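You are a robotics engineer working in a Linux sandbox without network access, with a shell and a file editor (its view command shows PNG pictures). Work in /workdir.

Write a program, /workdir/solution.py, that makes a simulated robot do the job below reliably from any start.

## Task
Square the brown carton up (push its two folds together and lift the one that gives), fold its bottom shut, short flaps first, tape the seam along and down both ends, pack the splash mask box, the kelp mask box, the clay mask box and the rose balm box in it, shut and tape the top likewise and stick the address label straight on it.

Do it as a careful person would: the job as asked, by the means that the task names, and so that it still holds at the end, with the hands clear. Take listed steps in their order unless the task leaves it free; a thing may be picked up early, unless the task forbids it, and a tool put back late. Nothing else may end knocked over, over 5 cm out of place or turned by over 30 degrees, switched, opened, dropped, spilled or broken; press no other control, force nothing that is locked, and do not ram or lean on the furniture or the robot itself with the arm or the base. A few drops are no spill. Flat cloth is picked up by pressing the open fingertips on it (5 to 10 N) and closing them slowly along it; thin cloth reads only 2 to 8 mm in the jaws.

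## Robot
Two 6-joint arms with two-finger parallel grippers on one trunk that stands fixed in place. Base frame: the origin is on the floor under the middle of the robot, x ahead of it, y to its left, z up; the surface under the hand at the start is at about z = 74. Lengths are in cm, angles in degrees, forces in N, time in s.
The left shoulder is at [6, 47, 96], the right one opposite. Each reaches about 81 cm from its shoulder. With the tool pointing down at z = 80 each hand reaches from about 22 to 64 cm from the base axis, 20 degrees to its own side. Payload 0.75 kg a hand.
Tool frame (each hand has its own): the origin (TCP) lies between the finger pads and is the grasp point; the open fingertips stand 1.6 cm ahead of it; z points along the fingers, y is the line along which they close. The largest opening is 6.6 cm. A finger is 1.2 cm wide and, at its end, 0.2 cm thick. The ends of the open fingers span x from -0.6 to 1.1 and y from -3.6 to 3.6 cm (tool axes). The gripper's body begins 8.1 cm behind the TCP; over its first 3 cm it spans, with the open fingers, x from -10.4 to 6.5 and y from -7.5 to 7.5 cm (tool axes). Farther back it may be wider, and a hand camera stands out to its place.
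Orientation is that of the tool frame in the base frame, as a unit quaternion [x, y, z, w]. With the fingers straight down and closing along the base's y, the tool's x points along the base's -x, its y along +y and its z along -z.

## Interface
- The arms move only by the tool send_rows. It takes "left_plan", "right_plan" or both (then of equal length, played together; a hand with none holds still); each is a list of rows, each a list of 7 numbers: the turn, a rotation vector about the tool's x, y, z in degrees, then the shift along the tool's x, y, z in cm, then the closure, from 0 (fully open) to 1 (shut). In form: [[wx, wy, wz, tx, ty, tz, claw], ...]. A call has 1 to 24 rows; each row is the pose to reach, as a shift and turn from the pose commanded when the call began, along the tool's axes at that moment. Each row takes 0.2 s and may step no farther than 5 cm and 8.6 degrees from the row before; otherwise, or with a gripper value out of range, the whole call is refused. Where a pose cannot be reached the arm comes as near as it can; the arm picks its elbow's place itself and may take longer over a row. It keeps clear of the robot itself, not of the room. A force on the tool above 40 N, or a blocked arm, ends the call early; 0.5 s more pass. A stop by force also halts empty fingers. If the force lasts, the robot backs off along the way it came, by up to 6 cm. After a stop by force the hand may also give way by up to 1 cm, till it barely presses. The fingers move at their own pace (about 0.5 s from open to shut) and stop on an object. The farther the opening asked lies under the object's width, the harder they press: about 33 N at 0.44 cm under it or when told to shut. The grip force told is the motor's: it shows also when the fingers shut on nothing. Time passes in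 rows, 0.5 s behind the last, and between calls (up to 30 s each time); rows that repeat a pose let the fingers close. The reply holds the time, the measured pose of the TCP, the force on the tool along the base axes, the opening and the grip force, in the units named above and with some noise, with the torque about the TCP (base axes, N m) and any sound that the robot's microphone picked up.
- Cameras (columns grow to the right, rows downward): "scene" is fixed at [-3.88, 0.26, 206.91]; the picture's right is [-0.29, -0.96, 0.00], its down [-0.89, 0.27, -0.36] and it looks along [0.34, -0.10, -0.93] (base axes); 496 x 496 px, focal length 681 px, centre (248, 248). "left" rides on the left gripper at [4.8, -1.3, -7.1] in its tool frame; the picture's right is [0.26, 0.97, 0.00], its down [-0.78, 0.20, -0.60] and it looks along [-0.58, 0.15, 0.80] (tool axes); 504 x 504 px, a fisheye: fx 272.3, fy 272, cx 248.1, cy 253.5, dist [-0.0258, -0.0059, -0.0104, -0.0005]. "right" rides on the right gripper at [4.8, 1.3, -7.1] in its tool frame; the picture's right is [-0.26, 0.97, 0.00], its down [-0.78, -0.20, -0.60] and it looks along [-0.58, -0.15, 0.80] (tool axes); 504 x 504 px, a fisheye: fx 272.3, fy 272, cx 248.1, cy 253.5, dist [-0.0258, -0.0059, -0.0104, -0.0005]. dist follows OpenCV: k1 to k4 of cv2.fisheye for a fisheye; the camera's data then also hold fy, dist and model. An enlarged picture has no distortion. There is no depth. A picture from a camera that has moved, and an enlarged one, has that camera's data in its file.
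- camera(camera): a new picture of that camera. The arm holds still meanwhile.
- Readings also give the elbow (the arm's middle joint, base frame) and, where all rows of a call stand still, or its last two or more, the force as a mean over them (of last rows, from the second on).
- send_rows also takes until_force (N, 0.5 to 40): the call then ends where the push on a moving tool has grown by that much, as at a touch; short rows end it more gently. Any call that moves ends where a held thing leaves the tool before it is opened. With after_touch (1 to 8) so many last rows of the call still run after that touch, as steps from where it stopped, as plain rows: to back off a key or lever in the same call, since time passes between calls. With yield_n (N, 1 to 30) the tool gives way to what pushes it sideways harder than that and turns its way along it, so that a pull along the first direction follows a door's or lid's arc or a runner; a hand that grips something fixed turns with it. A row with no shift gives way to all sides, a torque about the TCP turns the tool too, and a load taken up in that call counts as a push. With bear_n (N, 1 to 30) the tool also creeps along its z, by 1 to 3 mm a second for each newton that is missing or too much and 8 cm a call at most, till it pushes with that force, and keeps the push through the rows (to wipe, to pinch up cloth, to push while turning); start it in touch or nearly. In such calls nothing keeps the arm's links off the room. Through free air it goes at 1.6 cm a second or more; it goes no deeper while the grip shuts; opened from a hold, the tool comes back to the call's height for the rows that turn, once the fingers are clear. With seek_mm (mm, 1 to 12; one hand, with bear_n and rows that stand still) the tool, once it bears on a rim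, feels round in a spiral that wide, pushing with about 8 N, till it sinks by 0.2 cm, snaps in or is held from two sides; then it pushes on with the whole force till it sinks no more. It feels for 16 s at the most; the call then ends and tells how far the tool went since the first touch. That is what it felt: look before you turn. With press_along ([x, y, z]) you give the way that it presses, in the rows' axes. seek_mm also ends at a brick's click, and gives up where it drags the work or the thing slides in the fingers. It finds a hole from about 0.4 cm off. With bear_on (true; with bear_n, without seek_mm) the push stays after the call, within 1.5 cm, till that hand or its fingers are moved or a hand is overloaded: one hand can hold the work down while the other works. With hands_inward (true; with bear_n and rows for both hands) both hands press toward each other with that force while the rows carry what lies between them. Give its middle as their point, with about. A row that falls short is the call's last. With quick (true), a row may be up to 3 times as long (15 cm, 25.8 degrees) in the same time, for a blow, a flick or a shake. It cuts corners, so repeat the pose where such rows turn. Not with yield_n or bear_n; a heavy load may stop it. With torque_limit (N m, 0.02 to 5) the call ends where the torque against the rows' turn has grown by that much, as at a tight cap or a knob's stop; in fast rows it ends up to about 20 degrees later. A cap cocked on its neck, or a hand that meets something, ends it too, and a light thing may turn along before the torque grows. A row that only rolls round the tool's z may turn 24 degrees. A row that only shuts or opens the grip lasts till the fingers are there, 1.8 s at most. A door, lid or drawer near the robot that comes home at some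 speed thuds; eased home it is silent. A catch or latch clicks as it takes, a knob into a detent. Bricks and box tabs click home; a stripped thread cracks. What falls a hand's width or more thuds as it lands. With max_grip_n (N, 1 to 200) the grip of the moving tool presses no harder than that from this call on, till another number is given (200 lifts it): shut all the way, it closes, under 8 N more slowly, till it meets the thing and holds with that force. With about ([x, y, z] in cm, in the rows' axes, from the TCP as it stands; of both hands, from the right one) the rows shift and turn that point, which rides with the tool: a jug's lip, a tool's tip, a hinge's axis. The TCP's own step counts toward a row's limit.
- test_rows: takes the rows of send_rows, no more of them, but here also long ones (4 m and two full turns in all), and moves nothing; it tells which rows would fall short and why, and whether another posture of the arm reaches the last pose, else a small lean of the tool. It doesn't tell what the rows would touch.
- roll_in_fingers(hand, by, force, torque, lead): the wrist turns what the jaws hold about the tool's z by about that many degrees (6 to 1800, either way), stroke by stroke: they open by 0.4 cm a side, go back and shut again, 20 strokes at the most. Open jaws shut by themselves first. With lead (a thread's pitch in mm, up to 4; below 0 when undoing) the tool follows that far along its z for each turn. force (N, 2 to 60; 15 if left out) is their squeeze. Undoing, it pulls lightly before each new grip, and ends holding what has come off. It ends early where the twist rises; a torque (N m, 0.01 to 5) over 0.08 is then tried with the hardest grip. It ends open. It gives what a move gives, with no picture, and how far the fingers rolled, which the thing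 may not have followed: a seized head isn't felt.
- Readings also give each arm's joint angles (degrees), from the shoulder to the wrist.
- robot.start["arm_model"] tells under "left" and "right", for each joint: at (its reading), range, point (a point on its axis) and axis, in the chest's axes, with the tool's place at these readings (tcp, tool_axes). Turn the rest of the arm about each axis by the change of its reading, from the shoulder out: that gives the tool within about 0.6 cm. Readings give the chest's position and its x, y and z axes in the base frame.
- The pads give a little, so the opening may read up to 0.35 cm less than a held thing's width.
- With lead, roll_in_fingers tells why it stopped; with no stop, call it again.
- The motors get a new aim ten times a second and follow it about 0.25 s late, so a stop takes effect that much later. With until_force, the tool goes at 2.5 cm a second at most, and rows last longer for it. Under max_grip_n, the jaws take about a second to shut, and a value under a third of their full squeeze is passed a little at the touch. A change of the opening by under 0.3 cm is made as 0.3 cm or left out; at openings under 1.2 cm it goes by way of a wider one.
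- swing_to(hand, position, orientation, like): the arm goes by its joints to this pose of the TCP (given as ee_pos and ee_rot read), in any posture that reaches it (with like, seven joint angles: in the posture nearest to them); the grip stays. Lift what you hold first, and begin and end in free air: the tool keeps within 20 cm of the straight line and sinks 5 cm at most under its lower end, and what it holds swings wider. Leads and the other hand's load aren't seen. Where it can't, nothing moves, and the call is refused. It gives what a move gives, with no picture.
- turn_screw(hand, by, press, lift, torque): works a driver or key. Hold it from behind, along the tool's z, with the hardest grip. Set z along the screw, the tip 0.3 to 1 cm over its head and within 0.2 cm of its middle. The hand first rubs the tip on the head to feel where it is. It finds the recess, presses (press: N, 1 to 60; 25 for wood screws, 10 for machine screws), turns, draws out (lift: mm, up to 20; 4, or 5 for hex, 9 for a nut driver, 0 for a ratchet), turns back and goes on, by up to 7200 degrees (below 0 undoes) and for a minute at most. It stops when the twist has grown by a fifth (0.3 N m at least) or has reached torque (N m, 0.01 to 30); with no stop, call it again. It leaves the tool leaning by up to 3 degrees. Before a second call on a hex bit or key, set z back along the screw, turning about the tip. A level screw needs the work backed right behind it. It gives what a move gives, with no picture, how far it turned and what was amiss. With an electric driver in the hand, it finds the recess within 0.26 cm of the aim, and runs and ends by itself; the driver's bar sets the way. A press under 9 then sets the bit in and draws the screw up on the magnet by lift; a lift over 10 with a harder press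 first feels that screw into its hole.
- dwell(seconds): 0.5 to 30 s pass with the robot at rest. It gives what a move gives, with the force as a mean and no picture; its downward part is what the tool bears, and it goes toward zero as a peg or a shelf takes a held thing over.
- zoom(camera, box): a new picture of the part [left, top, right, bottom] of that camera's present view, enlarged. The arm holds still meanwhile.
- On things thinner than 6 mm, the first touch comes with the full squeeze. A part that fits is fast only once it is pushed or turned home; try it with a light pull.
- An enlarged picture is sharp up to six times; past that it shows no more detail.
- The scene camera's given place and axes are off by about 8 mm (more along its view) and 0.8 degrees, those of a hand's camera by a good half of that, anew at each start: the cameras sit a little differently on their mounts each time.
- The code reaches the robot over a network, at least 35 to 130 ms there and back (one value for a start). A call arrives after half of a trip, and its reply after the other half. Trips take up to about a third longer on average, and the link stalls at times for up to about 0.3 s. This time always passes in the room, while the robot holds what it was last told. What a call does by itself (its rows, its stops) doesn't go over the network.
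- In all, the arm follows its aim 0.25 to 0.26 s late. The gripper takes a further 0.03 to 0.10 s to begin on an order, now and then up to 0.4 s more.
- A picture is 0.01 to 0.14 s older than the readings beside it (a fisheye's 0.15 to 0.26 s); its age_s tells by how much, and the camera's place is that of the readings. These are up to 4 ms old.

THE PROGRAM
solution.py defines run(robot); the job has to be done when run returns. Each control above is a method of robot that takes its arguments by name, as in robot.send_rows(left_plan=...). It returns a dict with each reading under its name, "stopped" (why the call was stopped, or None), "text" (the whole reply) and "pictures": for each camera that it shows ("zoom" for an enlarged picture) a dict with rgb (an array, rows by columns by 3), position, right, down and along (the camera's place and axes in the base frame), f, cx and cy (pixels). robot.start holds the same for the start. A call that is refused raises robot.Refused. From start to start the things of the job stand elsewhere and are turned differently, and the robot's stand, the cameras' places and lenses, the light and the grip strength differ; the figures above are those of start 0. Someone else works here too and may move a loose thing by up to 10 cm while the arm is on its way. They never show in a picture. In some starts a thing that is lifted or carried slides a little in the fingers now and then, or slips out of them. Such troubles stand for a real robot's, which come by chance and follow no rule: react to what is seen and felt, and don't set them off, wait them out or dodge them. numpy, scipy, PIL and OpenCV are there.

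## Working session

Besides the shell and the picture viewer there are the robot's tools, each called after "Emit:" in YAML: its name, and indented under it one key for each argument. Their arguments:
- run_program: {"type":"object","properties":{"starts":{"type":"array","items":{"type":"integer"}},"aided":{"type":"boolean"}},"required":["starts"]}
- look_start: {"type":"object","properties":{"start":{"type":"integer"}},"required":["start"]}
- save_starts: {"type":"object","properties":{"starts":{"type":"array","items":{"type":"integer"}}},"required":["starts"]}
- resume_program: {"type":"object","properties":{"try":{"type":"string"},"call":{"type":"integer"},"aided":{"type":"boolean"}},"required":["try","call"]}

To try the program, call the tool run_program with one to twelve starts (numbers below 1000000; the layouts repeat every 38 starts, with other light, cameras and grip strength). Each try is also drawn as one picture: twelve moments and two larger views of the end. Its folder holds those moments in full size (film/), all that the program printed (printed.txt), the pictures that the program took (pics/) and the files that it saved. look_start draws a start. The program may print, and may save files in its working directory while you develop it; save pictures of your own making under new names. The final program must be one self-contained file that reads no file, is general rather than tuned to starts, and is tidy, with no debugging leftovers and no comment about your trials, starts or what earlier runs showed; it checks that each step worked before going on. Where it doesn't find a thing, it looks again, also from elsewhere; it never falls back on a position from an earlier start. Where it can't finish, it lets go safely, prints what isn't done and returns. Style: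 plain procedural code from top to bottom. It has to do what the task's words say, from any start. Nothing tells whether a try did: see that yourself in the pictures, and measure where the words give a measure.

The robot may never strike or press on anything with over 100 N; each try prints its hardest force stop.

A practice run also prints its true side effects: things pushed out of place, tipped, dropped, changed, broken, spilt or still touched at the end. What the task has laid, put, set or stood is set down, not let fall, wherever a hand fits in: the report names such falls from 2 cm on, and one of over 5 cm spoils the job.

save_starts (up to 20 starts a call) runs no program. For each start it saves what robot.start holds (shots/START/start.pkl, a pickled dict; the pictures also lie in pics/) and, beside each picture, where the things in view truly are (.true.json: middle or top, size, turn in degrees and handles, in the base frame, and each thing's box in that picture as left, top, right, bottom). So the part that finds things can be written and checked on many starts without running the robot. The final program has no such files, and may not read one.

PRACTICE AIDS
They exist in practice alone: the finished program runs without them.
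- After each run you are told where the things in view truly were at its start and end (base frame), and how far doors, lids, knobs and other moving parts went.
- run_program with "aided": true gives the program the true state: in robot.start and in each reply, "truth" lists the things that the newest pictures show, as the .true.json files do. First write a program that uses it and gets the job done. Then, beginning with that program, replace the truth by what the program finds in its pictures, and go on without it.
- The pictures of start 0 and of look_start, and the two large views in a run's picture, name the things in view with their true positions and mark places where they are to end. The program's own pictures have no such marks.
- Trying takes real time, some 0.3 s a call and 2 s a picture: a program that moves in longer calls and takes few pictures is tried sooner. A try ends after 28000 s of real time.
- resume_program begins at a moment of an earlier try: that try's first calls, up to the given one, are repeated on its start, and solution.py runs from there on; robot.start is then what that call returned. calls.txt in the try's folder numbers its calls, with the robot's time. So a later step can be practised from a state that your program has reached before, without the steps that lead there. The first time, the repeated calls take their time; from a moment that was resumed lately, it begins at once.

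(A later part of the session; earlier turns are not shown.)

```bash
cd /workdir; cat src/d_things.py src/e_boxes.py
```

```text
# ---------------------------------------------------------------- the things of the job

def placed(parts, place, axes):
    return [(shape, place + axes @ own, axes @ own_axes) for shape, own, own_axes in parts]


def rigid(*shapes):
    return [(shape, np.zeros(3), np.eye(3)) for shape in shapes]


def cuboid(length, breadth, height):
    return block((-length / 2, length / 2), (-breadth / 2, breadth / 2), (-height / 2, height / 2))


CARD, LENGTH, BREADTH, FLAP = 0.37, 22.0, 14.9, 7.55
HINGE = (5.55, 5.2)  # from the carton's middle to the creases of its long and its short flaps
WALLS = [cuboid(size + CARD, CARD, 2 * hinge) for size, hinge in zip((LENGTH, BREADTH), HINGE)]
FLAPS = [block((0.3 - size / 2, size / 2 - 0.3), (-CARD / 2, CARD / 2), (0, FLAP)) for size in (LENGTH, BREADTH)]
OPEN, SHUT = (0,) * 4, (90,) * 4


def carton_parts(corner, upper, lower):
    """Walls, upper flaps and lower flaps round the carton's middle, with x along it and z through it;
    each four begin at -y and go round by +x."""
    half, side = LENGTH / 2 * X, BREADTH / 2 * heading(corner)
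    rim = [-half - side, half - side, half + side, side - half]
    walls, flaps = [], {1: [], -1: []}
    for k in range(4):
        axes = about_z(yaw_of(rim[(k + 1) % 4] - rim[k]))
        middle = (rim[k] + rim[(k + 1) % 4] - CARD * axes[:, 1]) / 2
        walls.append((WALLS[k % 2], middle, axes))
        for end, angle in ((1, upper[k]), (-1, lower[k])):
            along = end * Z * cos(angle) + axes[:, 1] * sin(angle)
            flaps[end].append((FLAPS[k % 2], middle + end * HINGE[k % 2] * Z, tool(along, axes[:, 0])))
    return walls + flaps[1] + flaps[-1]


def lying(corner):
    """The carton on its side, with the middle of the wall that it lies on for its origin."""
    return placed(carton_parts(corner, OPEN, OPEN), BREADTH / 2 * vec(cos(corner), 0, sin(corner)) + CARD * Z,
                  np.column_stack([X, Z, -Y]))


BOXES = {'splash mask box': (15, 4.7, 4.7), 'kelp mask box': (10.5, 5.5, 3.6),
         'rose balm box': (7.8, 4.8, 3.2), 'clay mask box': (5.6, 5.6, 4.6)}
LABEL = cuboid(7.6, 11.4, 0.03)
LABEL_ON_FEEDER = vec(0, -2.6, 7.5)
ROLLER, ROLLER_RADIUS = vec(11.0, -5.87, 0), 1.25
GUN = rigid(drum(0, 0, 5.45, (-2.4, 2.4), 18), drum(0, 0, 3.9, (-2.45, 2.45), 14),
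            drum(*ROLLER[:2], ROLLER_RADIUS, (-2.4, 2.4), 12),
            solid(corners((-18.65, -6), (-3.8, -1.6), (-1.2, 1.2)) + corners((-18.65, -6), (-3.3, -2.1), (-1.75, 1.75))))
# each thing's parts, how high its origin lies over the table, and the turns to try in looking for it
SHAPES = {'carton': (lying(2), 0, np.arange(-150, -29, 3.0)),
          'feeder': (rigid(block((-6, 6), (-5.6, 5.6), (0, 7.45))) + [(LABEL, LABEL_ON_FEEDER, np.eye(3))],
                     0, np.arange(-150, -29, 6.0)),
          'gun': (GUN, 2.9, np.arange(-60, 61, 4.0)),
          **{name: (rigid(cuboid(*size)), size[2] / 2, np.arange(0, 180, 6.0 if size[0] > 10 else 9.0))
             for name, size in BOXES.items()}}
STANCES = {'on its side': 0, 'on its flaps': HINGE[0] + FLAP, 'upright': HINGE[0] + CARD / 2}


def carton_shape(stance, corner, upper):
    if stance == 'on its side':
        return lying(corner)
    return carton_parts(corner, upper, OPEN if stance == 'on its flaps' else SHUT)


def on_table(name, x):
    """A thing's pose, given its x, y and yaw."""
    return vec(x[0], x[1], S.table + S.shape[name][1]), about_z(x[2])


def model_of(name):
    return lambda x: placed(S.shape[name][0], *on_table(name, x))


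def note(name, x):
    S.spot[name] = vec(*x[:3])
    S.parts[name] = model_of(name)(x)


def note_carton(x, stance, corner, upper):
    S.stance, S.corner, S.upper = stance, corner, list(upper)
    S.shape['carton'] = carton_shape(stance, corner, upper), STANCES[stance], x[2] + np.arange(-45, 46, 3.0)
    note('carton', x)


def others(*names):
    return [part for name, parts in S.parts.items() if name not in names for part in parts]


# ---------------------------------------------------------------- keeping clear

def cloud(parts):
    return np.vstack([outline(parts)[:, 0]] + [place + shape.corners @ axes.T for shape, place, axes in parts])


def gaps(points, parts):
    """How far each point is from the nearest of the parts, at the least."""
    gap = np.full(points.shape[:-1], np.inf)
    for shape, place, axes in parts:
        gap = np.minimum(gap, ((points - place) @ (axes @ shape.planes[:, :3].T) + shape.planes[:, 3]).max(-1))
    return gap


def gap_between(a, b):
    return min(gaps(cloud(a), b).min(), gaps(cloud(b), a).min()) if a and b else np.inf


def clearance(parts, around):
    """How far the parts keep from those around them, the table and the robot's platform."""
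    points = cloud(parts)
    return min(gap_between(parts, around), points[:, 2].min() - S.table,
               np.maximum(points[:, 0] - 17, points[:, 2] - 84).min())


def limb(hand, pose):
    """The hand at this pose, with its forearm and with what it holds."""
    return hand_parts(pose, width(hand)) + placed(S.load[hand], *pose) + links(hand, inverse(hand, pose))[1:]


def raised(q, by):
    return q + by * vec(0, -1, 0.3, 0, 0, 0)


def travel(hand, pose):
    """Takes a hand to a pose by the joints, as high as it must to keep clear of everything."""
    other = OTHER[hand]
    around = others() + limb(other, S.aim[other]) + links(other, joints(other))
    start, goal = inverse(hand, S.aim[hand]), inverse(hand, pose)
    needed = min(2.5, *(clearance(limb(hand, end), around) - 0.3 for end in (S.aim[hand], pose)))
    ways = [[]] + [way for by in (10, 22, 35) for way in (
        [raised(start, by)], [raised(goal, by)], [raised(start, by), raised(goal, by)])]
    for least in (needed, min(needed, 0.8)):
        for way in ways + [[raised(start, 30), AWAY, raised(goal, 30)]]:
            if all(clearance(limb(hand, p), around) > least for p in joint_path(hand, way + [goal])):
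                swing({hand: way + [goal]})
                return
    raise Failed(f'the {hand} hand has no free way')


def park(*hands):
    for hand in hands:
        travel(hand, forward(hand, AWAY))


# ---------------------------------------------------------------- finding things

ZONES = [vec(48, y, TABLE) for y in (20, -20, -58)]
FOUND = 0.42  # the support that a thing has where it truly is, at the least


def watching(hand, target, back, height, side=0):
    """A pose from which the hand's camera sees the target, from about its shoulder's side."""
    toward = heading(yaw_of(shoulder(hand) - target) + side)
    return looking(hand, target + back * toward + height * Z, target, toward)


def look_round(middle, radius, sides):
    """Pictures of a part of the table from the scene camera and from the nearer hand."""
    park(*HANDS)
    views, hand = [overview(middle, radius + 6)], 'left' if middle[1] > 0 else 'right'
    for side in sides:
        poses = [watching(hand, middle, back, 42, side) for back in range(12, 40, 3)]
        travel(hand, next((pose for pose in poses if leeway(hand, [pose]) > 1), poses[-1]))
        dwell(0.5)
        views.append(picture(hand))
    park(hand)
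    return middle, radius, views


def find(name, zones):
    """Searches zones of the table, each a middle, a radius and pictures, for a thing."""
    model, around, results = model_of(name), others(name), [(None, 0)]
    views = [view for zone in zones for view in zone[2]]
    for middle, radius, pictures in zones:
        for guess in search(model, middle, radius, S.shape[name][2], pictures[:2]):
            x, support = fit(model, guess, (0.5, 0.5, 4), views, around, (1, 0.2))
            if np.mean(gaps(cloud(model(x)), around) < 0.3) < 0.1:
                results.append((x, support))
    x, support = max(results, key=lambda result: result[1])
    if support > FOUND:
        note(name, x)
    return support > FOUND


def seek(name):
    """Looks for a thing near where it was, then all over the table from other sides."""
    if name in S.spot and find(name, [look_round(vec(*S.spot[name][:2], S.table), 16, (-50, 50))]):
        return
    if not find(name, [look_round(middle, 24, (0, 80, -80)) for middle in ZONES]):
        raise Failed(f'the {name} is not to be seen')


def confirm(name, views):
    """Measures a thing anew. False if it had gone from its place and had to be sought."""
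    x, support = fit(model_of(name), S.spot[name], (0.7, 0.7, 4), views, others(name))
    if support > FOUND:
        note(name, x)
    else:
        seek(name)
    return support > FOUND


def glance(target, radius, *hands):
    dwell(0.5)
    return [overview(target, radius)] + [picture(hand) for hand in hands]


def other_things():
    """Hulls round the landmarks that belong to none of the job's things."""
    points = S.landmarks[(np.abs(S.landmarks - vec(60, 0, S.table + 16)) < vec(40, 90, 15.5)).all(1)]
    points = points[gaps(points, others()) > 2]
    group = connected_components(np.linalg.norm(points - points[:, None], axis=2) < 7, False)[1]
    rim = np.array(corners((-1.5, 1.5), (-1.5, 1.5), (1.5,)))
    tops = [(points[group == k][:, None] + rim).reshape(-1, 3) for k in np.flatnonzero(np.bincount(group) > 3)]
    hulls = [np.vstack([top, top * vec(1, 1, 0) + S.table * Z]) for top in tops]
    return rigid(*(solid(hull[ConvexHull(hull).vertices]) for hull in hulls))


def survey():
    """Finds the job's things, the table's height and near edge, and what else stands about."""
    S.table, S.shape, S.spot, S.parts = TABLE, dict(SHAPES), {}, {}
    views = calibrate()
    zones = [look_round(middle, 24, (-50, 50)) for middle in ZONES]
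    for name in SHAPES:
        if not find(name, zones[1:] if name == 'gun' else zones[:2]):
            seek(name)
    fresh = [view for zone in zones for view in zone[2]]
    S.table += np.median([fit(lambda x: placed(model_of(name)(x), x[3] * Z, np.eye(3)), (*S.spot[name], 0),
                              (0.1, 0.1, 0.5, 0.3), views + fresh, others(name))[0][3] for name in SHAPES])
    for name in SHAPES:
        confirm(name, fresh)
    note_carton(S.spot['carton'], 'on its side', 2, OPEN)
    rim = block((0, 0.01), (-65, 10), (-0.01, 0))
    S.near = max((fit(lambda x: [(rim, vec(x[0], 0, S.table), about_z(x[1]))], (x, 0), (0.6, 1),
                      views + fresh, others(), (1, 0.2)) for x in np.arange(20, 37, 1.5)),
                 key=lambda result: result[1])[0][0]
    points = cloud(others())
    S.span = points[:, 1].min(), points[:, 1].max() + 4
    S.parts['others'] = other_things()


# ---------------------------------------------------------------- carrying things

def attach(frame, pose):
    return frame[0] + frame[1] @ pose[0], frame[1] @ pose[1]


def invert(pose):
    return -pose[1].T @ pose[0], pose[1].T


def workable(hand, pose, around, lift=7):
    """Whether the open hand can come down to this pose."""
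    return slack(hand, pose) > 0.8 and leeway(hand, [shifted(pose, lift * Z), pose]) > 0.8 \
        and clearance(hand_parts(pose, 6.4), around) > 0.2


def holds(hand, size):
    return abs(width(hand) - size + 0.15) < 0.6


def pick(name, choose, size, lift=7):
    """Takes a thing up with the hand and grip (in the thing's frame) that `choose` gives."""
    for _ in range(5):
        hand, hold = choose()
        seen = S.spot[name]
        grip(hand, 0)
        travel(hand, shifted(attach(on_table(name, seen), hold), lift * Z))
        if not confirm(name, glance(on_table(name, seen)[0], 18, hand)) or norm(S.spot[name] - seen) > 3:
            continue
        pose = attach(on_table(name, S.spot[name]), hold)
        go({hand: shifted(pose, 3.5 * Z)})
        if move({hand: pose}, step=1.2) and lag(hand)[2] > -0.6:
            settle(hand)
            grip(hand, 1)
            if holds(hand, size):
                S.hold[hand] = attach(invert(on_table(name, S.spot[name])), pose_of(hand))
                S.load[hand] = placed(S.shape[name][0], *invert(S.hold[hand]))
                del S.parts[name]
                shift(hand, lift * Z, step=2.5)
                return hand
        grip(hand, 0)
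        shift(hand, lift * Z)
    raise Failed(f'the {name} could not be picked up')


def lost(name, hand, size):
    """Whether the thing has slipped out of the hand; if so it is looked for."""
    if holds(hand, size):
        return False
    S.load[hand] = []
    note(name, vec(*tip_of(hand)[:2], S.spot[name][2]))
    grip(hand, 0)
    seek(name)
    return True


def set_down(name, hand, x, size, lift=7):
    """Stands the held thing on the table at x, y and yaw."""
    pose = attach(on_table(name, x), S.hold[hand])
    travel(hand, shifted(pose, lift * Z))
    if lost(name, hand, size):
        return
    go({hand: shifted(pose, 2 * Z)})
    move({hand: shifted(pose, -0.2 * Z)}, step=0.8)
    S.load[hand] = []
    grip(hand, 0)
    shift(hand, lift * Z)
    note(name, x)
    confirm(name, glance(pose[0], 18, hand))


def box_grips(name, tilts=(0, 15, 30, 42), rolls=(0, 12)):
    """Ways to hold a box, in its own frame, the handiest first."""
    length, breadth, height = BOXES[name]
    ways = {(tilt * a, roll * b, dip) for tilt in tilts for roll in rolls for dip in (2.3, 1.6)
            for a in (1, -1) for b in (1, -1)}
    return [by_tip((height / 2 - dip) * Z, about_z(yaw) @ about_y(tilt) @ turn(roll * X) @ tool(-Z, X))
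            for tilt, roll, dip in sorted(ways, key=lambda w: (abs(w[0]) + 3 * abs(w[1]) - 25 * w[2], w))
            for yaw in range(0, 360, 90 if length == breadth else 180)]


def free_spots(name, keep_out, later):
    """Where a box could stand, the best first: roomy, out of the way later too, and near the right hand."""
    spots = np.array([(x, y, yaw) for x in np.arange(S.near + 3, 66, 2.0) for y in np.arange(*S.span, 2.0)
                      for yaw in range(0, 180, 30)])
    points = cloud(S.shape[name][0])
    points = points[np.abs(points[:, 2]) > BOXES[name][2] / 2 - 0.01]
    points = np.einsum('nij,pj->npi', turn(spots[:, 2:] * Z), points) \
        + (spots * vec(1, 1, 0) + (S.table + S.shape[name][1]) * Z)[:, None]
    keep = (points[..., 0].min(1) > S.near + 0.5) & (points[..., 1].max(1) < S.span[1])
    for parts, least in ((keep_out, 1.2), (others(name), 1.0)):
        keep[keep] = gaps(points[keep], parts).min(1, initial=np.inf) > least
    spots, points = spots[keep], points[keep]
    far = np.linalg.norm(spots[:, :2] - shoulder('right')[:2], axis=1)
    cost = 30 * (gaps(points, later).min(1, initial=np.inf) < 1.5) + 10 * (far > 57) \
        - 4 * np.minimum(gaps(points, others(name)).min(1, initial=np.inf), 5) \
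        + 0.15 * np.linalg.norm(spots[:, :2] - S.spot[name][:2], axis=1)
    return spots[np.argsort(cost)]


def plan_shift(name, spots):
    """A hand, a grip and the first of the spots to which it can take the box."""
    around, frame = others(name), on_table(name, S.spot[name])
    ways = [(hand, hold) for hold in box_grips(name) for hand in HANDS
            if workable(hand, attach(frame, hold), around)][:16]
    for spot in spots:
        for hand, hold in ways:
            for x in (spot, spot + vec(0, 0, 180)):
                if workable(hand, attach(on_table(name, x), hold), around):
                    return hand, hold, x
    return None


def shift_box(name, spots):
    """Moves a box to one of the spots that a function gives. False if there is no way to."""
    def choose():
        S.shift = plan_shift(name, spots())
        if not S.shift:
            raise Failed(f'there is no room for the {name}')
        return S.shift[:2]

    if not plan_shift(name, spots()):
        return False
    hand = pick(name, choose, BOXES[name][1])
    set_down(name, hand, S.shift[2], BOXES[name][1])
    park(hand)
    return True


def make_room(needed, later=()):
    """Moves the boxes out of the space that is needed, and if it can be out of that needed later."""
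    for _ in range(10):
        in_way = [name for name in BOXES if name not in S.packed and gap_between(S.parts[name], needed) < 0.5]
        if not in_way:
            return
        if not any(shift_box(name, lambda: free_spots(name, needed, later)) for name in in_way):
            break
    raise Failed('there is no room to work')
```

```bash
cd /workdir; cat src/f_carton.py src/g_flaps.py; ls runs | tail -15; ls runs/081_start24 runs/081_start24/film | head -40
```

```text
# ---------------------------------------------------------------- watching the carton

def carton_frame():
    return on_table('carton', S.spot['carton'])


def watch():
    """Pictures of the carton from the scene camera and from both hands."""
    middle = cloud(S.parts['carton']).mean(0)
    for hand in HANDS:
        travel(hand, watching(hand, middle, 30, 26))
    return glance(middle, 24, *HANDS)


def carton_model(x):
    """The carton's parts, given its x, y, yaw and corner and the angles of its upper flaps."""
    return placed(carton_shape(S.stance, x[3], x[4:]), *on_table('carton', x))


def fit_carton(x, flaps, views):
    """Fits the carton's body, then each of these upper flaps from all angles, then the whole."""
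    x, around = np.array(x), others('carton')
    firm = [i for i in range(12) if i - 4 not in flaps]
    x[:4] = fit(lambda y: [carton_model(np.r_[y, x[4:]])[i] for i in firm], x[:4], (1.2, 1.2, 4, 3), views, around)[0]
    body = [carton_model(x)[i] for i in firm]
    for k in flaps:
        tries = [fit(lambda y: carton_model(np.r_[x[:4], [y[0]] * 4])[4 + k:5 + k], [angle], [5], views, body, (1, 0.3))
                 for angle in [x[4 + k], *range(-60, 110, 12)]]
        x[4 + k] = max(tries, key=lambda t: t[1] - abs(t[0][0] - x[4 + k]) / 600)[0][0]
    return fit(carton_model, x, (0.3, 0.3, 1, 1) + (1.5 if flaps else 0.01,) * 4, views, around, (1, 0.3))


def see_carton(flaps=()):
    """Measures the carton's place and corner and the angles of these upper flaps."""
    for _ in range(2):
        views, expected = watch(), np.r_[S.spot['carton'], S.corner, S.upper]
        x, support = fit_carton(expected, flaps, views)
        for change in (0, -12, 12, -25, 25) if S.corner > 45 else (0,):
            if support < CARTON_FOUND:
                guesses = search(lambda y: carton_model(np.r_[y, S.corner + change, S.upper]), expected, 12,
                                 S.shape['carton'][2], views, 2)
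                x, support = max([(x, support)] + [fit_carton(np.r_[guess, S.corner + change, S.upper], flaps, views)
                                                   for guess in guesses], key=lambda result: result[1])
        S.last_fit = x, support
        if support > FOUND:
            note_carton(x, S.stance, x[3], x[4:])
            return
    raise Failed('the carton does not look as it should')


CARTON_FOUND = 0.47


# ---------------------------------------------------------------- squaring the carton

def drag_pose(frame):
    """The right hand's open fingertips on the middle of the flat carton."""
    return leaning('right', frame[0] + frame[1] @ vec(7.5, 0, 1.1), tool(-Z, -frame[1][:, 1]))


def drag_carton(x):
    """Slides the flat carton over the table under the fingertips."""
    grip('right', 0)
    travel('right', shifted(drag_pose(carton_frame()), 9 * Z))
    if not confirm('carton', glance(carton_frame()[0], 28, 'right')):
        return
    start, end = drag_pose(carton_frame()), drag_pose(on_table('carton', x))
    go({'right': shifted(start, Z)})
    move({'right': start}, step=0.5, hold=2, pushes={'right': -7 * Z})
    move({'right': end}, step=1.5, hold=2, pushes={'right': -7 * Z + 3 * unit(end[0] - start[0])})
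    note('carton', x)
    ease('right')
    shift('right', 9 * Z)
    see_carton()


def fold_pose(frame, hand, corner, out=0.0, up=0.0):
    """A fingertip against the hand's fold of the carton, which stands open by that corner."""
    s = SIDE[hand]
    pitch = np.interp(corner, (45, 60), (66, 44)) if hand == 'left' else 64
    along = s * cos(pitch) * X - sin(pitch) * Z
    tip = -LENGTH / 2 * X if hand == 'left' else LENGTH / 2 * X + BREADTH * vec(cos(corner), 0, sin(corner) - sin(2))
    tip = tip - s * (0.95 + out) * X + (0.85 * cos(pitch) + up + (0.12 if hand == 'left' else 0.4)) * Z
    return leaning(hand, frame[0] + frame[1] @ tip, frame[1] @ tool(along, -s * X))


def touch_table(poses):
    """How far over these poses the hands meet the table."""
    go({hand: shifted(pose, 1.2 * Z) for hand, pose in poses.items()})
    move({hand: shifted(pose, -0.4 * Z) for hand, pose in poses.items()}, step=0.3, hold=2,
         pushes={hand: -3 * Z for hand in poses})
    found = {hand: tip_of(hand) - pose[0] - pose[1] @ TIP for hand, pose in poses.items()}
    move({hand: shifted(pose, 1.2 * Z) for hand, pose in poses.items()}, pushes={hand: 0 * Z for hand in poses})
    return {hand: offset[2] for hand, offset in found.items()}


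def lift_fold():
    """Pushes the carton's two folds together and lifts the right one till the walls stand square."""
    for hand in HANDS:
        grip(hand, 1)
        travel(hand, fold_pose(carton_frame(), hand, 2, 2, 9))
    seen = S.spot['carton']
    if not confirm('carton', glance(carton_frame()[0], 28, *HANDS)) or norm(S.spot['carton'] - seen) > 2:
        return False
    frame = carton_frame()
    u = frame[1][:, 0]
    level = touch_table({'left': fold_pose(frame, 'left', 2, 1.8, -0.12),
                         'right': fold_pose(frame, 'right', 2, 1.8, -0.4)})
    log('level', level)
    go({hand: fold_pose(frame, hand, 2, 1.2, level[hand]) for hand in HANDS}, step=0.4)
    move({hand: fold_pose(frame, hand, 2, -1, level[hand]) for hand in HANDS}, step=0.3, hold=1)
    out = {hand: -1 + SIDE[hand] * lag(hand) @ u for hand in HANDS}
    log('out', out)
    for corner, push in ((2, 18), (4, 18), (7, 18), (10, 18), (14, 14), (20, 10), (30, 8), (45, 6), (60, 6),
                         (75, 5), (86, 4)):
        goals = {hand: fold_pose(frame, hand, corner, out[hand], level[hand]) for hand in HANDS}
        way = unit(goals['left'][0] - goals['right'][0])
        if not move(goals, step=0.5 if corner < 20 else 1, angle=4, hold=3 if corner == 2 else 0,
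                    pushes={'left': push * (way @ u) * -u, 'right': push * way}):
            return False
        if corner in (2,10,30,60,86): status('left',corner);status('right');tell()
    move({'left': [fold_pose(frame, 'left', 86, 3, 1), fold_pose(frame, 'left', 86, 12, 18)]}, pushes={'left': 0 * Z})
    for corner, push in ((100, 5), (115, 4), (134, 4)):
        move({'right': [fold_pose(frame, 'right', a, out['right'], level['right']) for a in (corner - 7, corner)]},
             step=0.8, pushes={'right': -push * Z + 0.2 * push * -u * (corner < 120)})
    status('right');tell()
    dwell(HOLD)
    move({'right': [fold_pose(frame, 'right', a, out['right'], level['right']) for a in range(128, 94, -8)]},
         step=0.8, pushes={'right': -2 * Z})
    move({'right': shifted(S.aim['right'], 3 * Z)}, step=0.5, pushes={'right': 0 * Z})
    shift('right', 8 * Z)
    note_carton(S.spot['carton'], 'on its side', 88, OPEN)
    return True


HOLD = 20


# ---------------------------------------------------------------- standing it on its flaps

FLAP_GRIP = vec(-3, 0, 4.8), jaws(vec(sin(42), -0.2, -cos(42)), Y)


def standing_way(start, corner, end):
    """The left hand's poses that take the carton from its side onto its flaps, and the carton's."""
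    first = attach(start, (BREADTH / 2 * vec(cos(corner), 0, sin(corner)) + CARD * Z, np.column_stack([X, Z, -Y])))
    parts = carton_parts(corner, OPEN, OPEN)
    points, frames = cloud(parts), [first]
    for place, axes in [first] + between(first, end, 8):
        frames.append((vec(*place[:2], S.table + 3 - (points @ axes[2]).min()), axes))
    place, axes = parts[6][1:]
    return [attach(frame, attach((place, axes * vec(-1, -1, 1)), FLAP_GRIP)) for frame in frames + [end]], frames


def stand_carton(x):
    """Turns the carton from its side onto its top flaps by the upper one of its bottom flaps."""
    end = vec(*x[:2], S.table + STANCES['on its flaps']), about_z(x[2])
    way = standing_way(carton_frame(), S.corner, end)[0]
    park('right')
    grip('left', 0.3)
    before = shifted(way[0], -7 * way[0][1][:, 2])
    travel('left', before)
    go({'left': way[0]}, step=2)
    grip('left', 1)
    status('left','pinched');tell()
    move({'left': way[1:-1]}, step=2, angle=5)
    status('left','turned');tell()
    settle('left')
    move({'left': shifted(way[-1], -0.2 * Z)}, step=0.8)
    status('left','down');tell()
    grip('left', 0.3)
    shift('left', 3 * Z - 7 * way[-1][1][:, 2])
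    note_carton(x, 'on its flaps', S.corner, OPEN)
    see_carton(flaps=range(4))


# ---------------------------------------------------------------- folding flaps

def flap_pose(frame, hand, k, angle, radius, off, tilt, flare=0, back=0):
    """The fingertips `off` outside flap k, which stands at that angle, and `back` toward the hand's
    end of the carton; the hand leans by `tilt` toward that end and by `flare` toward its side."""
    s, inward = SIDE[hand], heading(90 + 90 * k)
    crease = HINGE[k % 2] * Z - inward * ((BREADTH, LENGTH)[k % 2] + CARD) / 2
    tip = crease + radius * (cos(angle) * Z + sin(angle) * inward) + off * (sin(angle) * Z - cos(angle) * inward)
    axes = turn(-s * flare * X) @ tool(s * sin(tilt) * X - cos(tilt) * Z, X if k == 3 else -X)
    return leaning(hand, frame[0] + frame[1] @ (tip - s * back * X), frame[1] @ axes)


def spreading_way(frame, hand, last):
    arc = [(a, 6, -0.55 - max(0, 0.7 + a / 35)) for a in np.linspace(0, last, 2 - int(last / 6))]
    return [flap_pose(frame, hand, 1 + SIDE[hand], a, radius, off, 33, max(0, -a - 40) / 2, -0.3)
            for a, radius, off in [(0, 11, -2.4), (0, 6, -2.4)] + arc]


def short_way(frame, hand):
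    arc = [(a, np.interp(a, (40, 110), (5.7, 4.7)), 0.9) for a in np.linspace(0, 148, 17)]
    return [flap_pose(frame, hand, 2 + SIDE[hand], *spot, 10) for spot in [(0, 11, 3), (0, 5.7, 2.5)] + arc]


def long_way(frame, hand, first):
    arc = [(a, np.interp(a, (50, 90), (5.7, 5)), 0.45) for a in np.linspace(first, 98, 17)]
    return [flap_pose(frame, hand, 1 + SIDE[hand], *spot, *LONG[hand]) for spot in [(first, 11, 3), (first, 5.7, 2)] + arc]


LONG = {'left': (36, 14, 0), 'right': (15, 27, 0)}


def aside(hand, pose):
    return shifted(pose, 7 * unit((shoulder(hand) - pose[0]) * vec(1, 1, 0)) + Z)


def bend(ways, most, seconds):
    """Bends two opposite flaps at once, holds them so that the creases set, and lets them go."""
    for hand in HANDS:
        grip(hand, 1)
        travel(hand, aside(hand, ways[hand][0]))
    go({hand: way[:2] for hand, way in ways.items()}, step=2.5)
    done = work({hand: way[2:] + way[-1:] for hand, way in ways.items()}, most)
    status('left','bent');status('right');tell()
    if done and seconds:
        dwell(seconds)
    ease(*HANDS)
    move({hand: (way[-3:1:-2] if done else []) + [way[0], aside(hand, way[0])] for hand, way in ways.items()}, step=2.5)
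070_start48
070_start72
071_start12
071_start24
071_start9
072_start24
073_start24
074_start24
075_start24
076_start24
077_start24
078_start24
079_start24
080_start24
081_start24
runs/081_start24:
calls.txt
film
film.png
half.pkl
log.txt
pics
printed.txt
solution.py
wall.pkl

runs/081_start24/film:
00_538s.png
01_597s.png
02_608s.png
03_612s.png
04_615s.png
05_619s.png
06_620s.png
07_623s.png
08_626s.png
09_630s.png
10_633s.png
11_636s.png
```

```bash
cd /workdir; cat src/b_vision.py src/c_fit.py
```

```text
# ---------------------------------------------------------------- solids

def solid(points):
    """The convex hull of some points: its corners, its faces' planes and short pieces of its edges,
    each with its middle, half its length and the normals of its two faces."""
    points = np.array(points, float)
    hull, pieces = ConvexHull(points), []
    for i, others in enumerate(hull.neighbors):
        for j in others:
            faces = hull.equations[[i, j], :3]
            if i < j and faces[0] @ faces[1] < 0.9999:
                a, b = points[np.intersect1d(hull.simplices[i], hull.simplices[j])]
                n = round(norm(b - a) / 2.4 + 0.1)
                pieces += [(a + (b - a) * (k + 0.5) / n, (b - a) / 2 / n, *faces) for k in range(n)]
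    return SimpleNamespace(corners=points, planes=np.unique(hull.equations.round(5), axis=0),
                           pieces=np.array(pieces).reshape(-1, 4, 3))


def corners(xs, ys, zs):
    return [(x, y, z) for x in xs for y in ys for z in zs]


def block(xs, ys, zs):
    return solid(corners(xs, ys, zs))


def drum(x, y, radius, zs, sides=20):
    return solid([(x + radius * cos(a), y + radius * sin(a), z)
                  for a in np.arange(sides) * 360 / sides for z in zs])


def first_hit(parts, origin, rays):
    """How far each ray goes till it meets one of the parts, each a solid with its place and axes."""
    hit = np.full(len(rays), np.inf)
    for shape, place, axes in parts:
        height = shape.planes[:, :3] @ (axes.T @ (origin - place)) + shape.planes[:, 3]
        slope = rays @ (axes @ shape.planes[:, :3].T) + 1e-12
        t = -height / slope
        enter, leave = np.where(slope < 0, t, -np.inf).max(1), np.where(slope > 0, t, np.inf).min(1)
        hit = np.where((enter < leave) & (enter > 0), np.minimum(hit, enter), hit)
    return hit


FINGER = {s: solid(corners((-0.8, 1.3), (-0.2 * s, 0.5 * s), (1.8,))
                   + corners((-2.9, 2.9), (-0.2 * s, 3.6 * s), (-4,))
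                   + corners((-3.2, 3.2), (-0.2 * s, 4.4 * s), (-8,))) for s in (1, -1)}
PALM = [block((-3.5, 3.5), (-7.5, 7.5), (-11, -7.6)), block((-10.4, -3), (-2.6, 2.6), (-13.5, -8)),
        block((-3.5, 3.5), (-3.5, 3.5), (-23, -11)), block((3.5, 6.5), (-3, 3), (-9.5, -7))]
LINK = block((-4.5, 4.5), (-4.5, 4.5), (-3, 33))


def hand_parts(pose, opening):
    place, axes = pose
    return [(FINGER[s], place + axes[:, 1] * s * opening / 2, axes) for s in (1, -1)] \
        + [(shape, place, axes) for shape in PALM]


def links(hand, q):
    _, joint_axes, points = chain(hand, q)
    return [(LINK, a, jaws(b - a, joint_axes[1])) for a, b in (points[1:3], points[2:4])]


def arm_parts(camera, reply):
    """The arms as that camera sees them."""
    parts = []
    for hand in HANDS:
        q = read_joints(hand, reply) + S.zero[hand]
        parts += hand_parts(forward(hand, q), reply[hand + '_width'])[:-1 if hand == camera else None]
        parts += links(hand, q)
    return parts


# ---------------------------------------------------------------- cameras

def place_camera(view, zero, mount):
    """The camera's true place and axes, given the errors of the joints and of its mount."""
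    if view.camera == 'scene':
        return view.told[0] + mount[:3], turn(mount[3:]) @ view.told[1]
    place, axes = read_pose(view.camera, view.reply)
    true_place, true_axes = true_pose(view.camera, view.reply, zero)
    return (true_place + true_axes @ (axes.T @ (view.told[0] - place) + mount[:3]),
            true_axes @ turn(mount[3:]) @ axes.T @ view.told[1])


def prepare(view):
    """Works out where the picture was taken from and where the arms hide the room."""
    view.origin, view.axes = place_camera(view, S.zero.get(view.camera), S.mount[view.camera])
    height, breadth = view.rgb.shape[:2]
    grid = np.stack(np.meshgrid(np.arange(2, breadth, 4), np.arange(2, height, 4)), -1)
    depth = first_hit(arm_parts(view.camera, view.reply), view.origin, rays_of(view, grid.reshape(-1, 2)))
    depth = np.minimum(depth, 1000).reshape(grid.shape[:2]).astype(np.float32)
    if view.dist is not None:
        depth[np.linalg.norm(grid - view.centre, axis=-1) > 272] = 0
    view.depth = cv2.erode(depth, np.ones((3, 3), np.uint8))
    view.tone = cv2.GaussianBlur(np.log(view.rgb.astype(np.float32) + 30), (0, 0), 0.7)
    return view


def picture(camera, box=None):
    if box is None:
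        data = S.robot.camera(camera=camera)['pictures'][camera]
    else:
        data = S.robot.zoom(camera=camera, box=[int(round(v)) for v in box])['pictures']['zoom']
    axes = Rotation.from_matrix(np.column_stack([data['right'], data['down'], data['along']])).as_matrix()
    return prepare(SimpleNamespace(
        camera=camera, rgb=np.array(data['rgb']), told=(vec(*data['position']), axes),
        reply={key: value for key, value in S.reply.items() if key.startswith(HANDS)},
        focal=vec(data['f'], data.get('fy') or data['f']), centre=vec(data['cx'], data['cy']),
        dist=data['dist'] if data.get('model') == 'fisheye' else None))


def overview(middle, radius):
    """An enlarged picture of that part of the room from the scene camera."""
    size = S.scene.rgb.shape[0]
    half = min(radius * S.scene.focal[0] / norm(middle - S.scene.origin), size / 2 - 1)
    spot = np.clip(project(S.scene, middle), half, size - half)
    return picture('scene', [*(spot - half), *(spot + half)])


def bulge(view, angle):
    return 1 + sum(k * angle ** (2 * i + 2) for i, k in enumerate(view.dist))


def project(view, points):
    q = (points - view.origin) @ view.axes
    if view.dist is None:
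        return view.centre + view.focal * q[..., :2] / np.maximum(q[..., 2:], 1e-3)
    radius = np.linalg.norm(q[..., :2], axis=-1, keepdims=True) + 1e-9
    angle = np.minimum(np.arctan2(radius, q[..., 2:]), 1.35)
    return view.centre + view.focal * q[..., :2] / radius * angle * bulge(view, angle)


def rays_of(view, pixels):
    q = (pixels - view.centre) / view.focal
    if view.dist is None:
        return unit(np.column_stack([q, np.ones(len(q))])) @ view.axes.T
    angle = radius = np.linalg.norm(q, axis=-1, keepdims=True) + 1e-9
    for _ in range(8):
        angle = np.minimum(radius / bulge(view, angle), 1.35)
    return np.hstack([q / radius * np.sin(angle), np.cos(angle)]) @ view.axes.T


def sample(image, pixels):
    pixels = (pixels - 0.5).astype(np.float32)
    return cv2.remap(image, pixels[..., 0], pixels[..., 1], cv2.INTER_LINEAR, borderMode=cv2.BORDER_REPLICATE)


def in_sight(view, points, pixels):
    inside = ((pixels > 3) & (pixels < vec(*view.rgb.shape[1::-1]) - 3)).all(-1)
    cell = np.clip(pixels // 4, 0, vec(*view.depth.shape[::-1]) - 1).astype(int)
    return inside & (view.depth[cell[..., 1], cell[..., 0]] > np.linalg.norm(points - view.origin, axis=-1))


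def looking(hand, eye, target, up=Z):
    """The tool's pose that puts the hand's camera at `eye`, facing `target`."""
    s = SIDE[hand]
    axes = tool(target - eye, -up) @ tool(vec(-0.58, 0.15 * s, 0.8), vec(-0.78, 0.2 * s, -0.6)).T
    return eye - axes @ vec(4.8, -1.3 * s, -7.1), axes


# ---------------------------------------------------------------- calibration

AWAY = vec(-20, -20, 105, 0, 85, 0)
SURVEY = [(47, -24, 138, -47, 45, -13), (76, 40, 51, -28, 94, 30), (70, 26, 56, -11, 69, 107),
          (62, 52, 34, -53, 93, -35), (68, 39, 51, -62, 72, -134), (30, 10, 80, 0, 75, -40),
          (4, 32, 68, 49, 110, -24), (7, 35, 50, 54, 106, 28), (6, 16, 91, 73, 72, 56),
          (-3, -15, 144, 79, 65, -26), (13, -31, 144, 56, 53, -12), (8, -12, 100, 0, 100, 8)]


def features(view):
    mask = cv2.resize((view.depth > 900).astype(np.uint8), view.rgb.shape[1::-1])
    finder = cv2.SIFT_create(1500, contrastThreshold=0.015, enable_precise_upscale=True)
    spots, looks = finder.detectAndCompute(cv2.cvtColor(view.rgb, cv2.COLOR_RGB2GRAY), mask)
    if len(spots) < 2:
        return np.zeros((2, 2)), np.zeros((2, 128), np.float32)
    return np.array([spot.pt for spot in spots]) + 0.5, np.sqrt(looks / looks.sum(1, keepdims=True))


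def link_features(views, found, tolerance, ratio):
    """Chains like features whose rays meet: the view, the landmark and the ray of each sighting."""
    rays = [rays_of(view, spots) for view, (spots, _) in zip(views, found)]
    first = np.cumsum([0] + [len(r) for r in rays])
    links = []
    for a in range(len(views)):
        for b in range(a):
            likeness = found[a][1] @ found[b][1].T
            i, j = np.arange(len(likeness)), likeness.argmax(1)
            best, mutual = likeness[i, j], likeness.argmax(0)[j] == i
            likeness[i, j] = -1
            keep = mutual & (1 - best < ratio ** 2 * (1 - likeness.max(1)))
            i, j = i[keep], j[keep]
            u, v, base = rays[a][i], rays[b][j], views[b].origin - views[a].origin
            uv = (u * v).sum(1)
            s = (u @ base - uv * (v @ base)) / np.maximum(1 - uv ** 2, 1e-6)
            t = s * uv - v @ base
            gap = np.linalg.norm(u * s[:, None] - v * t[:, None] - base, axis=1)
            keep = (s > 5) & (t > 5) & (gap < np.radians(tolerance) * (s + t))
            if keep.sum() >= 4:
                links.append([i[keep] + first[a], j[keep] + first[b]])
    if not links:
        raise Failed('the cameras show too little to measure the arms by')
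    links = np.hstack(links)
    mark = connected_components(coo_matrix((np.ones(links.shape[1]), links), (first[-1],) * 2), False)[1]
    owner = np.repeat(np.arange(len(views)), np.diff(first))
    count, distinct = np.bincount(mark), np.bincount(np.unique(mark * 100 + owner) // 100)
    keep = (count[mark] >= 3) & (distinct[mark] >= 0.8 * count[mark])
    owner = owner[keep]
    own_rays = np.einsum('ni,nij->nj', np.vstack(rays)[keep], np.array([v.axes for v in views])[owner])
    return owner, np.unique(mark[keep], return_inverse=True)[1], own_rays


def totals(index, values, shape):
    out = np.zeros(shape + values.shape[1:])
    np.add.at(out, index, values)
    return out


def split_errors(x):
    return {'left': x[:6], 'right': x[6:12]}, {'left': x[12:18], 'right': x[18:24], 'scene': x[24:]}


def adjust(views, owner, mark, own_rays, x, tolerances):
    """Bundle adjustment of the landmarks, the joints' zero errors and the cameras' mounts."""
    spread = np.r_[[0.8, 0.6, 0.5, 2, 2, 2] * 2, ([0.4] * 3 + [0.25] * 3) * 2, [0.7] * 6]

    def cameras(errors):
        zero, mount = split_errors(errors)
        poses = [place_camera(view, zero.get(view.camera), mount[view.camera]) for view in views]
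        return np.array([pose[0] for pose in poses]), np.array([pose[1] for pose in poses])

    origins, axes = cameras(x)
    effect = np.column_stack([
        np.hstack([o - origins, rotvec(a @ axes.swapaxes(1, 2))]).ravel() / 0.01
        for o, a in map(cameras, x + 0.01 * np.eye(len(x)))])
    n, m, points = mark.max() + 1, len(views), None
    for tolerance in np.radians(tolerances):
        origins, axes = cameras(x)
        start, ray = origins[owner], np.einsum('nij,nj->ni', axes[owner], own_rays)
        if points is None:
            across = np.eye(3) - ray[:, :, None] * ray[:, None]
            points = np.linalg.solve(totals(mark, across, (n,)) + 1e-7 * np.eye(3),
                                     totals(mark, across @ start[..., None], (n,)))[..., 0]
        distance = np.linalg.norm(points[mark] - start, axis=1)[:, None]
        toward = (points[mark] - start) / distance
        miss = (toward - ray)[..., None]
        weight = 1 / (tolerance ** 2 + (miss ** 2).sum(1, keepdims=True))
        by_point = (np.eye(3) - toward[:, :, None] * toward[:, None]) / distance[..., None]
        by_view = np.concatenate([-by_point, np.radians(np.cross(np.eye(3), ray[:, None]))], 2)
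        point_t, view_t = by_point.swapaxes(1, 2) * weight, by_view.swapaxes(1, 2) * weight
        own = totals(mark, point_t @ by_point, (n,))
        own = np.linalg.inv(own + 1e-4 * np.eye(3) * (1 + np.trace(own, axis1=1, axis2=2))[:, None, None])
        pull = totals(mark, point_t @ miss, (n,))
        shared = totals((owner, mark), view_t @ by_point, (m, n))
        passed, shared = (a.swapaxes(1, 2).reshape(6 * m, -1) for a in (shared @ own, shared))
        normal = block_diag(*totals(owner, view_t @ by_view, (m,))) - passed @ shared.T
        slope = totals(owner, view_t @ miss, (m,)).ravel() - passed @ pull.ravel()
        change = -np.linalg.solve(effect.T @ normal @ effect + np.diag(spread ** -2),
                                  effect.T @ slope + x / spread ** 2)
        x = x + change
        points = points - (own @ (pull + (shared.T @ effect @ change).reshape(n, 3, 1)))[..., 0]
    return x, points, np.linalg.norm(miss[..., 0], axis=1) < np.radians(0.25)


def solve_errors(views):
    found = [features(view) for view in views]
    x = np.zeros(30)
    for links, tolerances in (((6, 0.75), np.geomspace(3, 0.12, 12)), ((0.3, 0.88), np.geomspace(0.3, 0.1, 8))):
        owner, mark, own_rays = link_features(views, found, *links)
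        x, points, fits = adjust(views, owner, mark, own_rays, x, tolerances)
        S.zero, S.mount = split_errors(x)
        for view in views:
            prepare(view)
    S.landmarks = points[np.bincount(mark, fits) >= 4]
    return np.bincount(owner, fits, len(views))


def calibrate():
    """Looks at the table from many postures and works out the errors of the arms and cameras."""
    swing({hand: [AWAY] for hand in HANDS})
    S.scene = picture('scene')
    views = [S.scene, overview(vec(55, 0, TABLE), 28)]
    for nudge in (0, 5):
        for hand in HANDS:
            for q in SURVEY:
                swing({hand: [vec(*q) + nudge * vec(0, -1, 0, 1, 0, 1)]})
                dwell(0.5)
                views.append(picture(hand))
            swing({hand: [AWAY]})
        good = solve_errors(views) >= 25
        for hand in HANDS:
            forget(hand)
        seen = [view.camera for view, ok in zip(views, good) if ok]
        if 'scene' in seen and min(seen.count(hand) for hand in HANDS) >= 7:
            return views
    raise Failed('the cameras show too little to measure the arms by')



# ---------------------------------------------------------------- fitting shapes to pictures

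def outline(parts):
    pieces = [shape.pieces @ axes.T for shape, _, axes in parts]
    for own, (_, place, _) in zip(pieces, parts):
        own[:, 0] += place
    return np.concatenate(pieces)


def facing(view, pieces, parts):
    """Which pieces of edges the parts themselves leave open to the camera."""
    middle, _, a, b = pieces.swapaxes(0, 1)
    back = view.origin - middle
    one, other = (a * back).sum(1) > 0, (b * back).sum(1) > 0
    return np.where((a * b).sum(1) < 0.8, one | other, one ^ other) \
        & (first_hit(parts, view.origin, -unit(back)) > np.linalg.norm(back, axis=1) - 0.3)


def edges_near(view, pieces, shifts):
    """The picture's edges beside each piece: how far off (pixels) and how clear they are, how far
    each of the shifts moves the piece across itself, and how exact a match can be."""
    line = project(view, pieces[:, :1] + pieces[:, 1:2] * np.linspace(-0.8, 0.8, 7)[:, None])
    across = unit(line[:, -1] - line[:, 0] + 1e-9)[:, ::-1] * vec(1, -1)
    effect = ((project(view, pieces[:, 0] + 0.01 * shifts) - line[:, 3]) * across).sum(-1).T / 0.01
    exact = np.hypot(0.7, 0.08 * view.focal[0] / np.linalg.norm(pieces[:, 0] - view.origin, axis=1))
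    span = 2.5 * np.linalg.norm(effect, axis=1) + 3 * exact
    offsets = np.arange(-2 - int(min(span.max(), 70)), 3 + int(min(span.max(), 70)))
    pixels = line[:, None] + across[:, None, None] * offsets[:, None, None]
    tone = sample(view.tone, pixels.reshape(len(line), -1, 2)).reshape(len(line), -1, 7, 3)
    steps = np.sort(tone[:, 2:] - tone[:, :-2], axis=2)[:, :, 2:5].mean(2)
    slope = np.linalg.norm(steps, axis=-1)
    before, at, after = slope[:, :-2], slope[:, 1:-1], slope[:, 2:]
    peak = (at > before) & (at >= after) & (at > 0.025) & (np.abs(offsets[2:-2]) < span[:, None])
    where = offsets[2:-2] + (after - before) / np.maximum(4 * at - 2 * before - 2 * after, 1e-6) * peak
    clear = peak * at / (at + 0.06)
    best = np.argsort(-clear, axis=1)[:, :5]
    return np.take_along_axis(where, best, 1), np.take_along_axis(clear, best, 1), effect, exact


def sightings(model, x, spread, views, around):
    parts = model(x)
    pieces = outline(parts)
    shifts = np.array([outline(model(x + 0.01 * d))[:, 0] - pieces[:, 0] for d in np.diag(spread)]) / 0.01
    found = []
    for view in views:
        ends = project(view, pieces[:, :1] + pieces[:, 1:2] * vec(-1, 0, 1)[:, None])
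        keep = np.flatnonzero(in_sight(view, pieces[:, 0], ends[:, 1])
                              & (np.linalg.norm(ends[:, 2] - ends[:, 0], axis=1) > 5))
        keep = keep[facing(view, pieces[keep], parts + list(around))]
        if len(keep):
            found.append(edges_near(view, pieces[keep], shifts[:, keep]))
    return [np.concatenate(column) for column in zip(*found)]


def fit(model, x, spread, views, around=(), scales=(1, 0.35, 0.1)):
    """Moves a model's parameters, by about their spread at most, till its edges lie on those of the
    pictures. Returns them and how well the pictures bear them out, from 0 to 1."""
    x, spread, chance = np.array(x, float), np.array(spread, float), np.random.default_rng(0)
    gone, support = np.zeros(len(x)), 0.0
    for scale in scales:
        seen = sightings(model, x, spread * scale, views, around)
        if not seen:
            return x, 0.0
        where, clear, effect, exact = seen
        blur = np.hypot(exact, 0.25 * np.linalg.norm(effect, axis=1))

        def matches(step, tolerance):
            return clear * np.exp(-0.5 * (((step @ effect.T)[..., None] - where) / tolerance[:, None]) ** 2)

        trials = np.vstack([np.zeros(len(x)), chance.normal(size=(300, len(x)))])
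        step = trials[np.argmax(matches(trials, blur).max(2).sum(1) - 0.5 * ((gone + trials * scale) ** 2).sum(1))]
        for share in (1, 1, 0.6, 0.3, 0.1, 0):
            tolerance = exact + share * (blur - exact)
            match = matches(step, tolerance)
            aim = where[np.arange(len(where)), match.argmax(1)]
            weighed = effect.T * match.max(1) / tolerance ** 2
            step = np.linalg.solve(weighed @ effect + scale ** 2 * np.eye(len(x)), weighed @ aim - scale * gone)
        x, gone = x + step * scale * spread, gone + step * scale
        support = matches(step, 1.3 * exact).max(1).sum() / (len(where) + 4)
    return x, float(support)


def edge_maps(view, grain):
    """How clear a straight edge lies near each pixel, for twelve directions; grain is in pixels."""
    shrink = max(1.0, grain / 3)
    tone = cv2.resize(view.tone, None, fx=1 / shrink, fy=1 / shrink, interpolation=cv2.INTER_AREA)
    dx, dy = cv2.Sobel(tone, -1, 1, 0) / 4, cv2.Sobel(tone, -1, 0, 1) / 4
    maps = []
    for angle in np.arange(12) * 15:
        stroke = np.zeros((9, 9), np.float32)
        for t in np.linspace(-4, 4, 17):
            stroke[round(4 + t * sin(angle)), round(4 + t * cos(angle))] += 1 / 17
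        across, along = (np.linalg.norm(cv2.filter2D(dx * a + dy * b, -1, stroke), axis=-1)
                         for a, b in ((sin(angle), -cos(angle)), (cos(angle), sin(angle))))
        slope = np.maximum(across - along, 0).astype(np.float32)
        clear = cv2.GaussianBlur(slope / (slope + 0.06), (0, 0), 1.0)
        maps.append(clear - 0.4 * cv2.GaussianBlur(clear, (0, 0), 5))
    return np.array(maps), shrink


def search(model, middle, radius, yaws, views, count=6):
    """The likeliest places and turns, within the radius, of a model with the parameters x, y and yaw."""
    ticks = np.arange(-radius, radius + 0.1, 0.6)
    grid = np.array([[(x, y, 0)] for x in ticks for y in ticks if np.hypot(x, y) <= radius])
    total, number = np.zeros((2, len(yaws), len(grid)))
    for view in views:
        maps, shrink = edge_maps(view, 0.7 * view.focal[0] / norm(vec(*middle[:2], TABLE) - view.origin))
        for k, yaw in enumerate(yaws):
            parts = model(vec(*middle[:2], yaw))
            pieces = outline(parts)
            pieces = pieces[facing(view, pieces, parts)]
            pieces = pieces[::1 + len(pieces) // 50]
            points = grid + pieces[:, 0]
            pixels = project(view, points)
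            way = project(view, points + pieces[:, 1]) - pixels
            direction = np.round(np.degrees(np.arctan2(way[..., 1], way[..., 0])) / 15).astype(int) % 12
            seen = in_sight(view, points, pixels)
            cell = np.clip(pixels / shrink, 0, vec(*maps.shape[:0:-1]) - 1).astype(int)
            total[k] += (maps[direction, cell[..., 1], cell[..., 0]] * seen).sum(1)
            number[k] += seen.sum(1)
    score, found = total / (number + 0.3 * number.max() + 1), []
    for _ in range(count):
        k, i = np.unravel_index(score.argmax(), score.shape)
        found.append(vec(*(middle[:2] + grid[i, 0, :2]), yaws[k]))
        score[np.ix_(np.abs(wrap(yaws - yaws[k], 180)) < 25, np.linalg.norm(grid[:, 0] - grid[i], axis=1) < 2)] = -1
    return found
```

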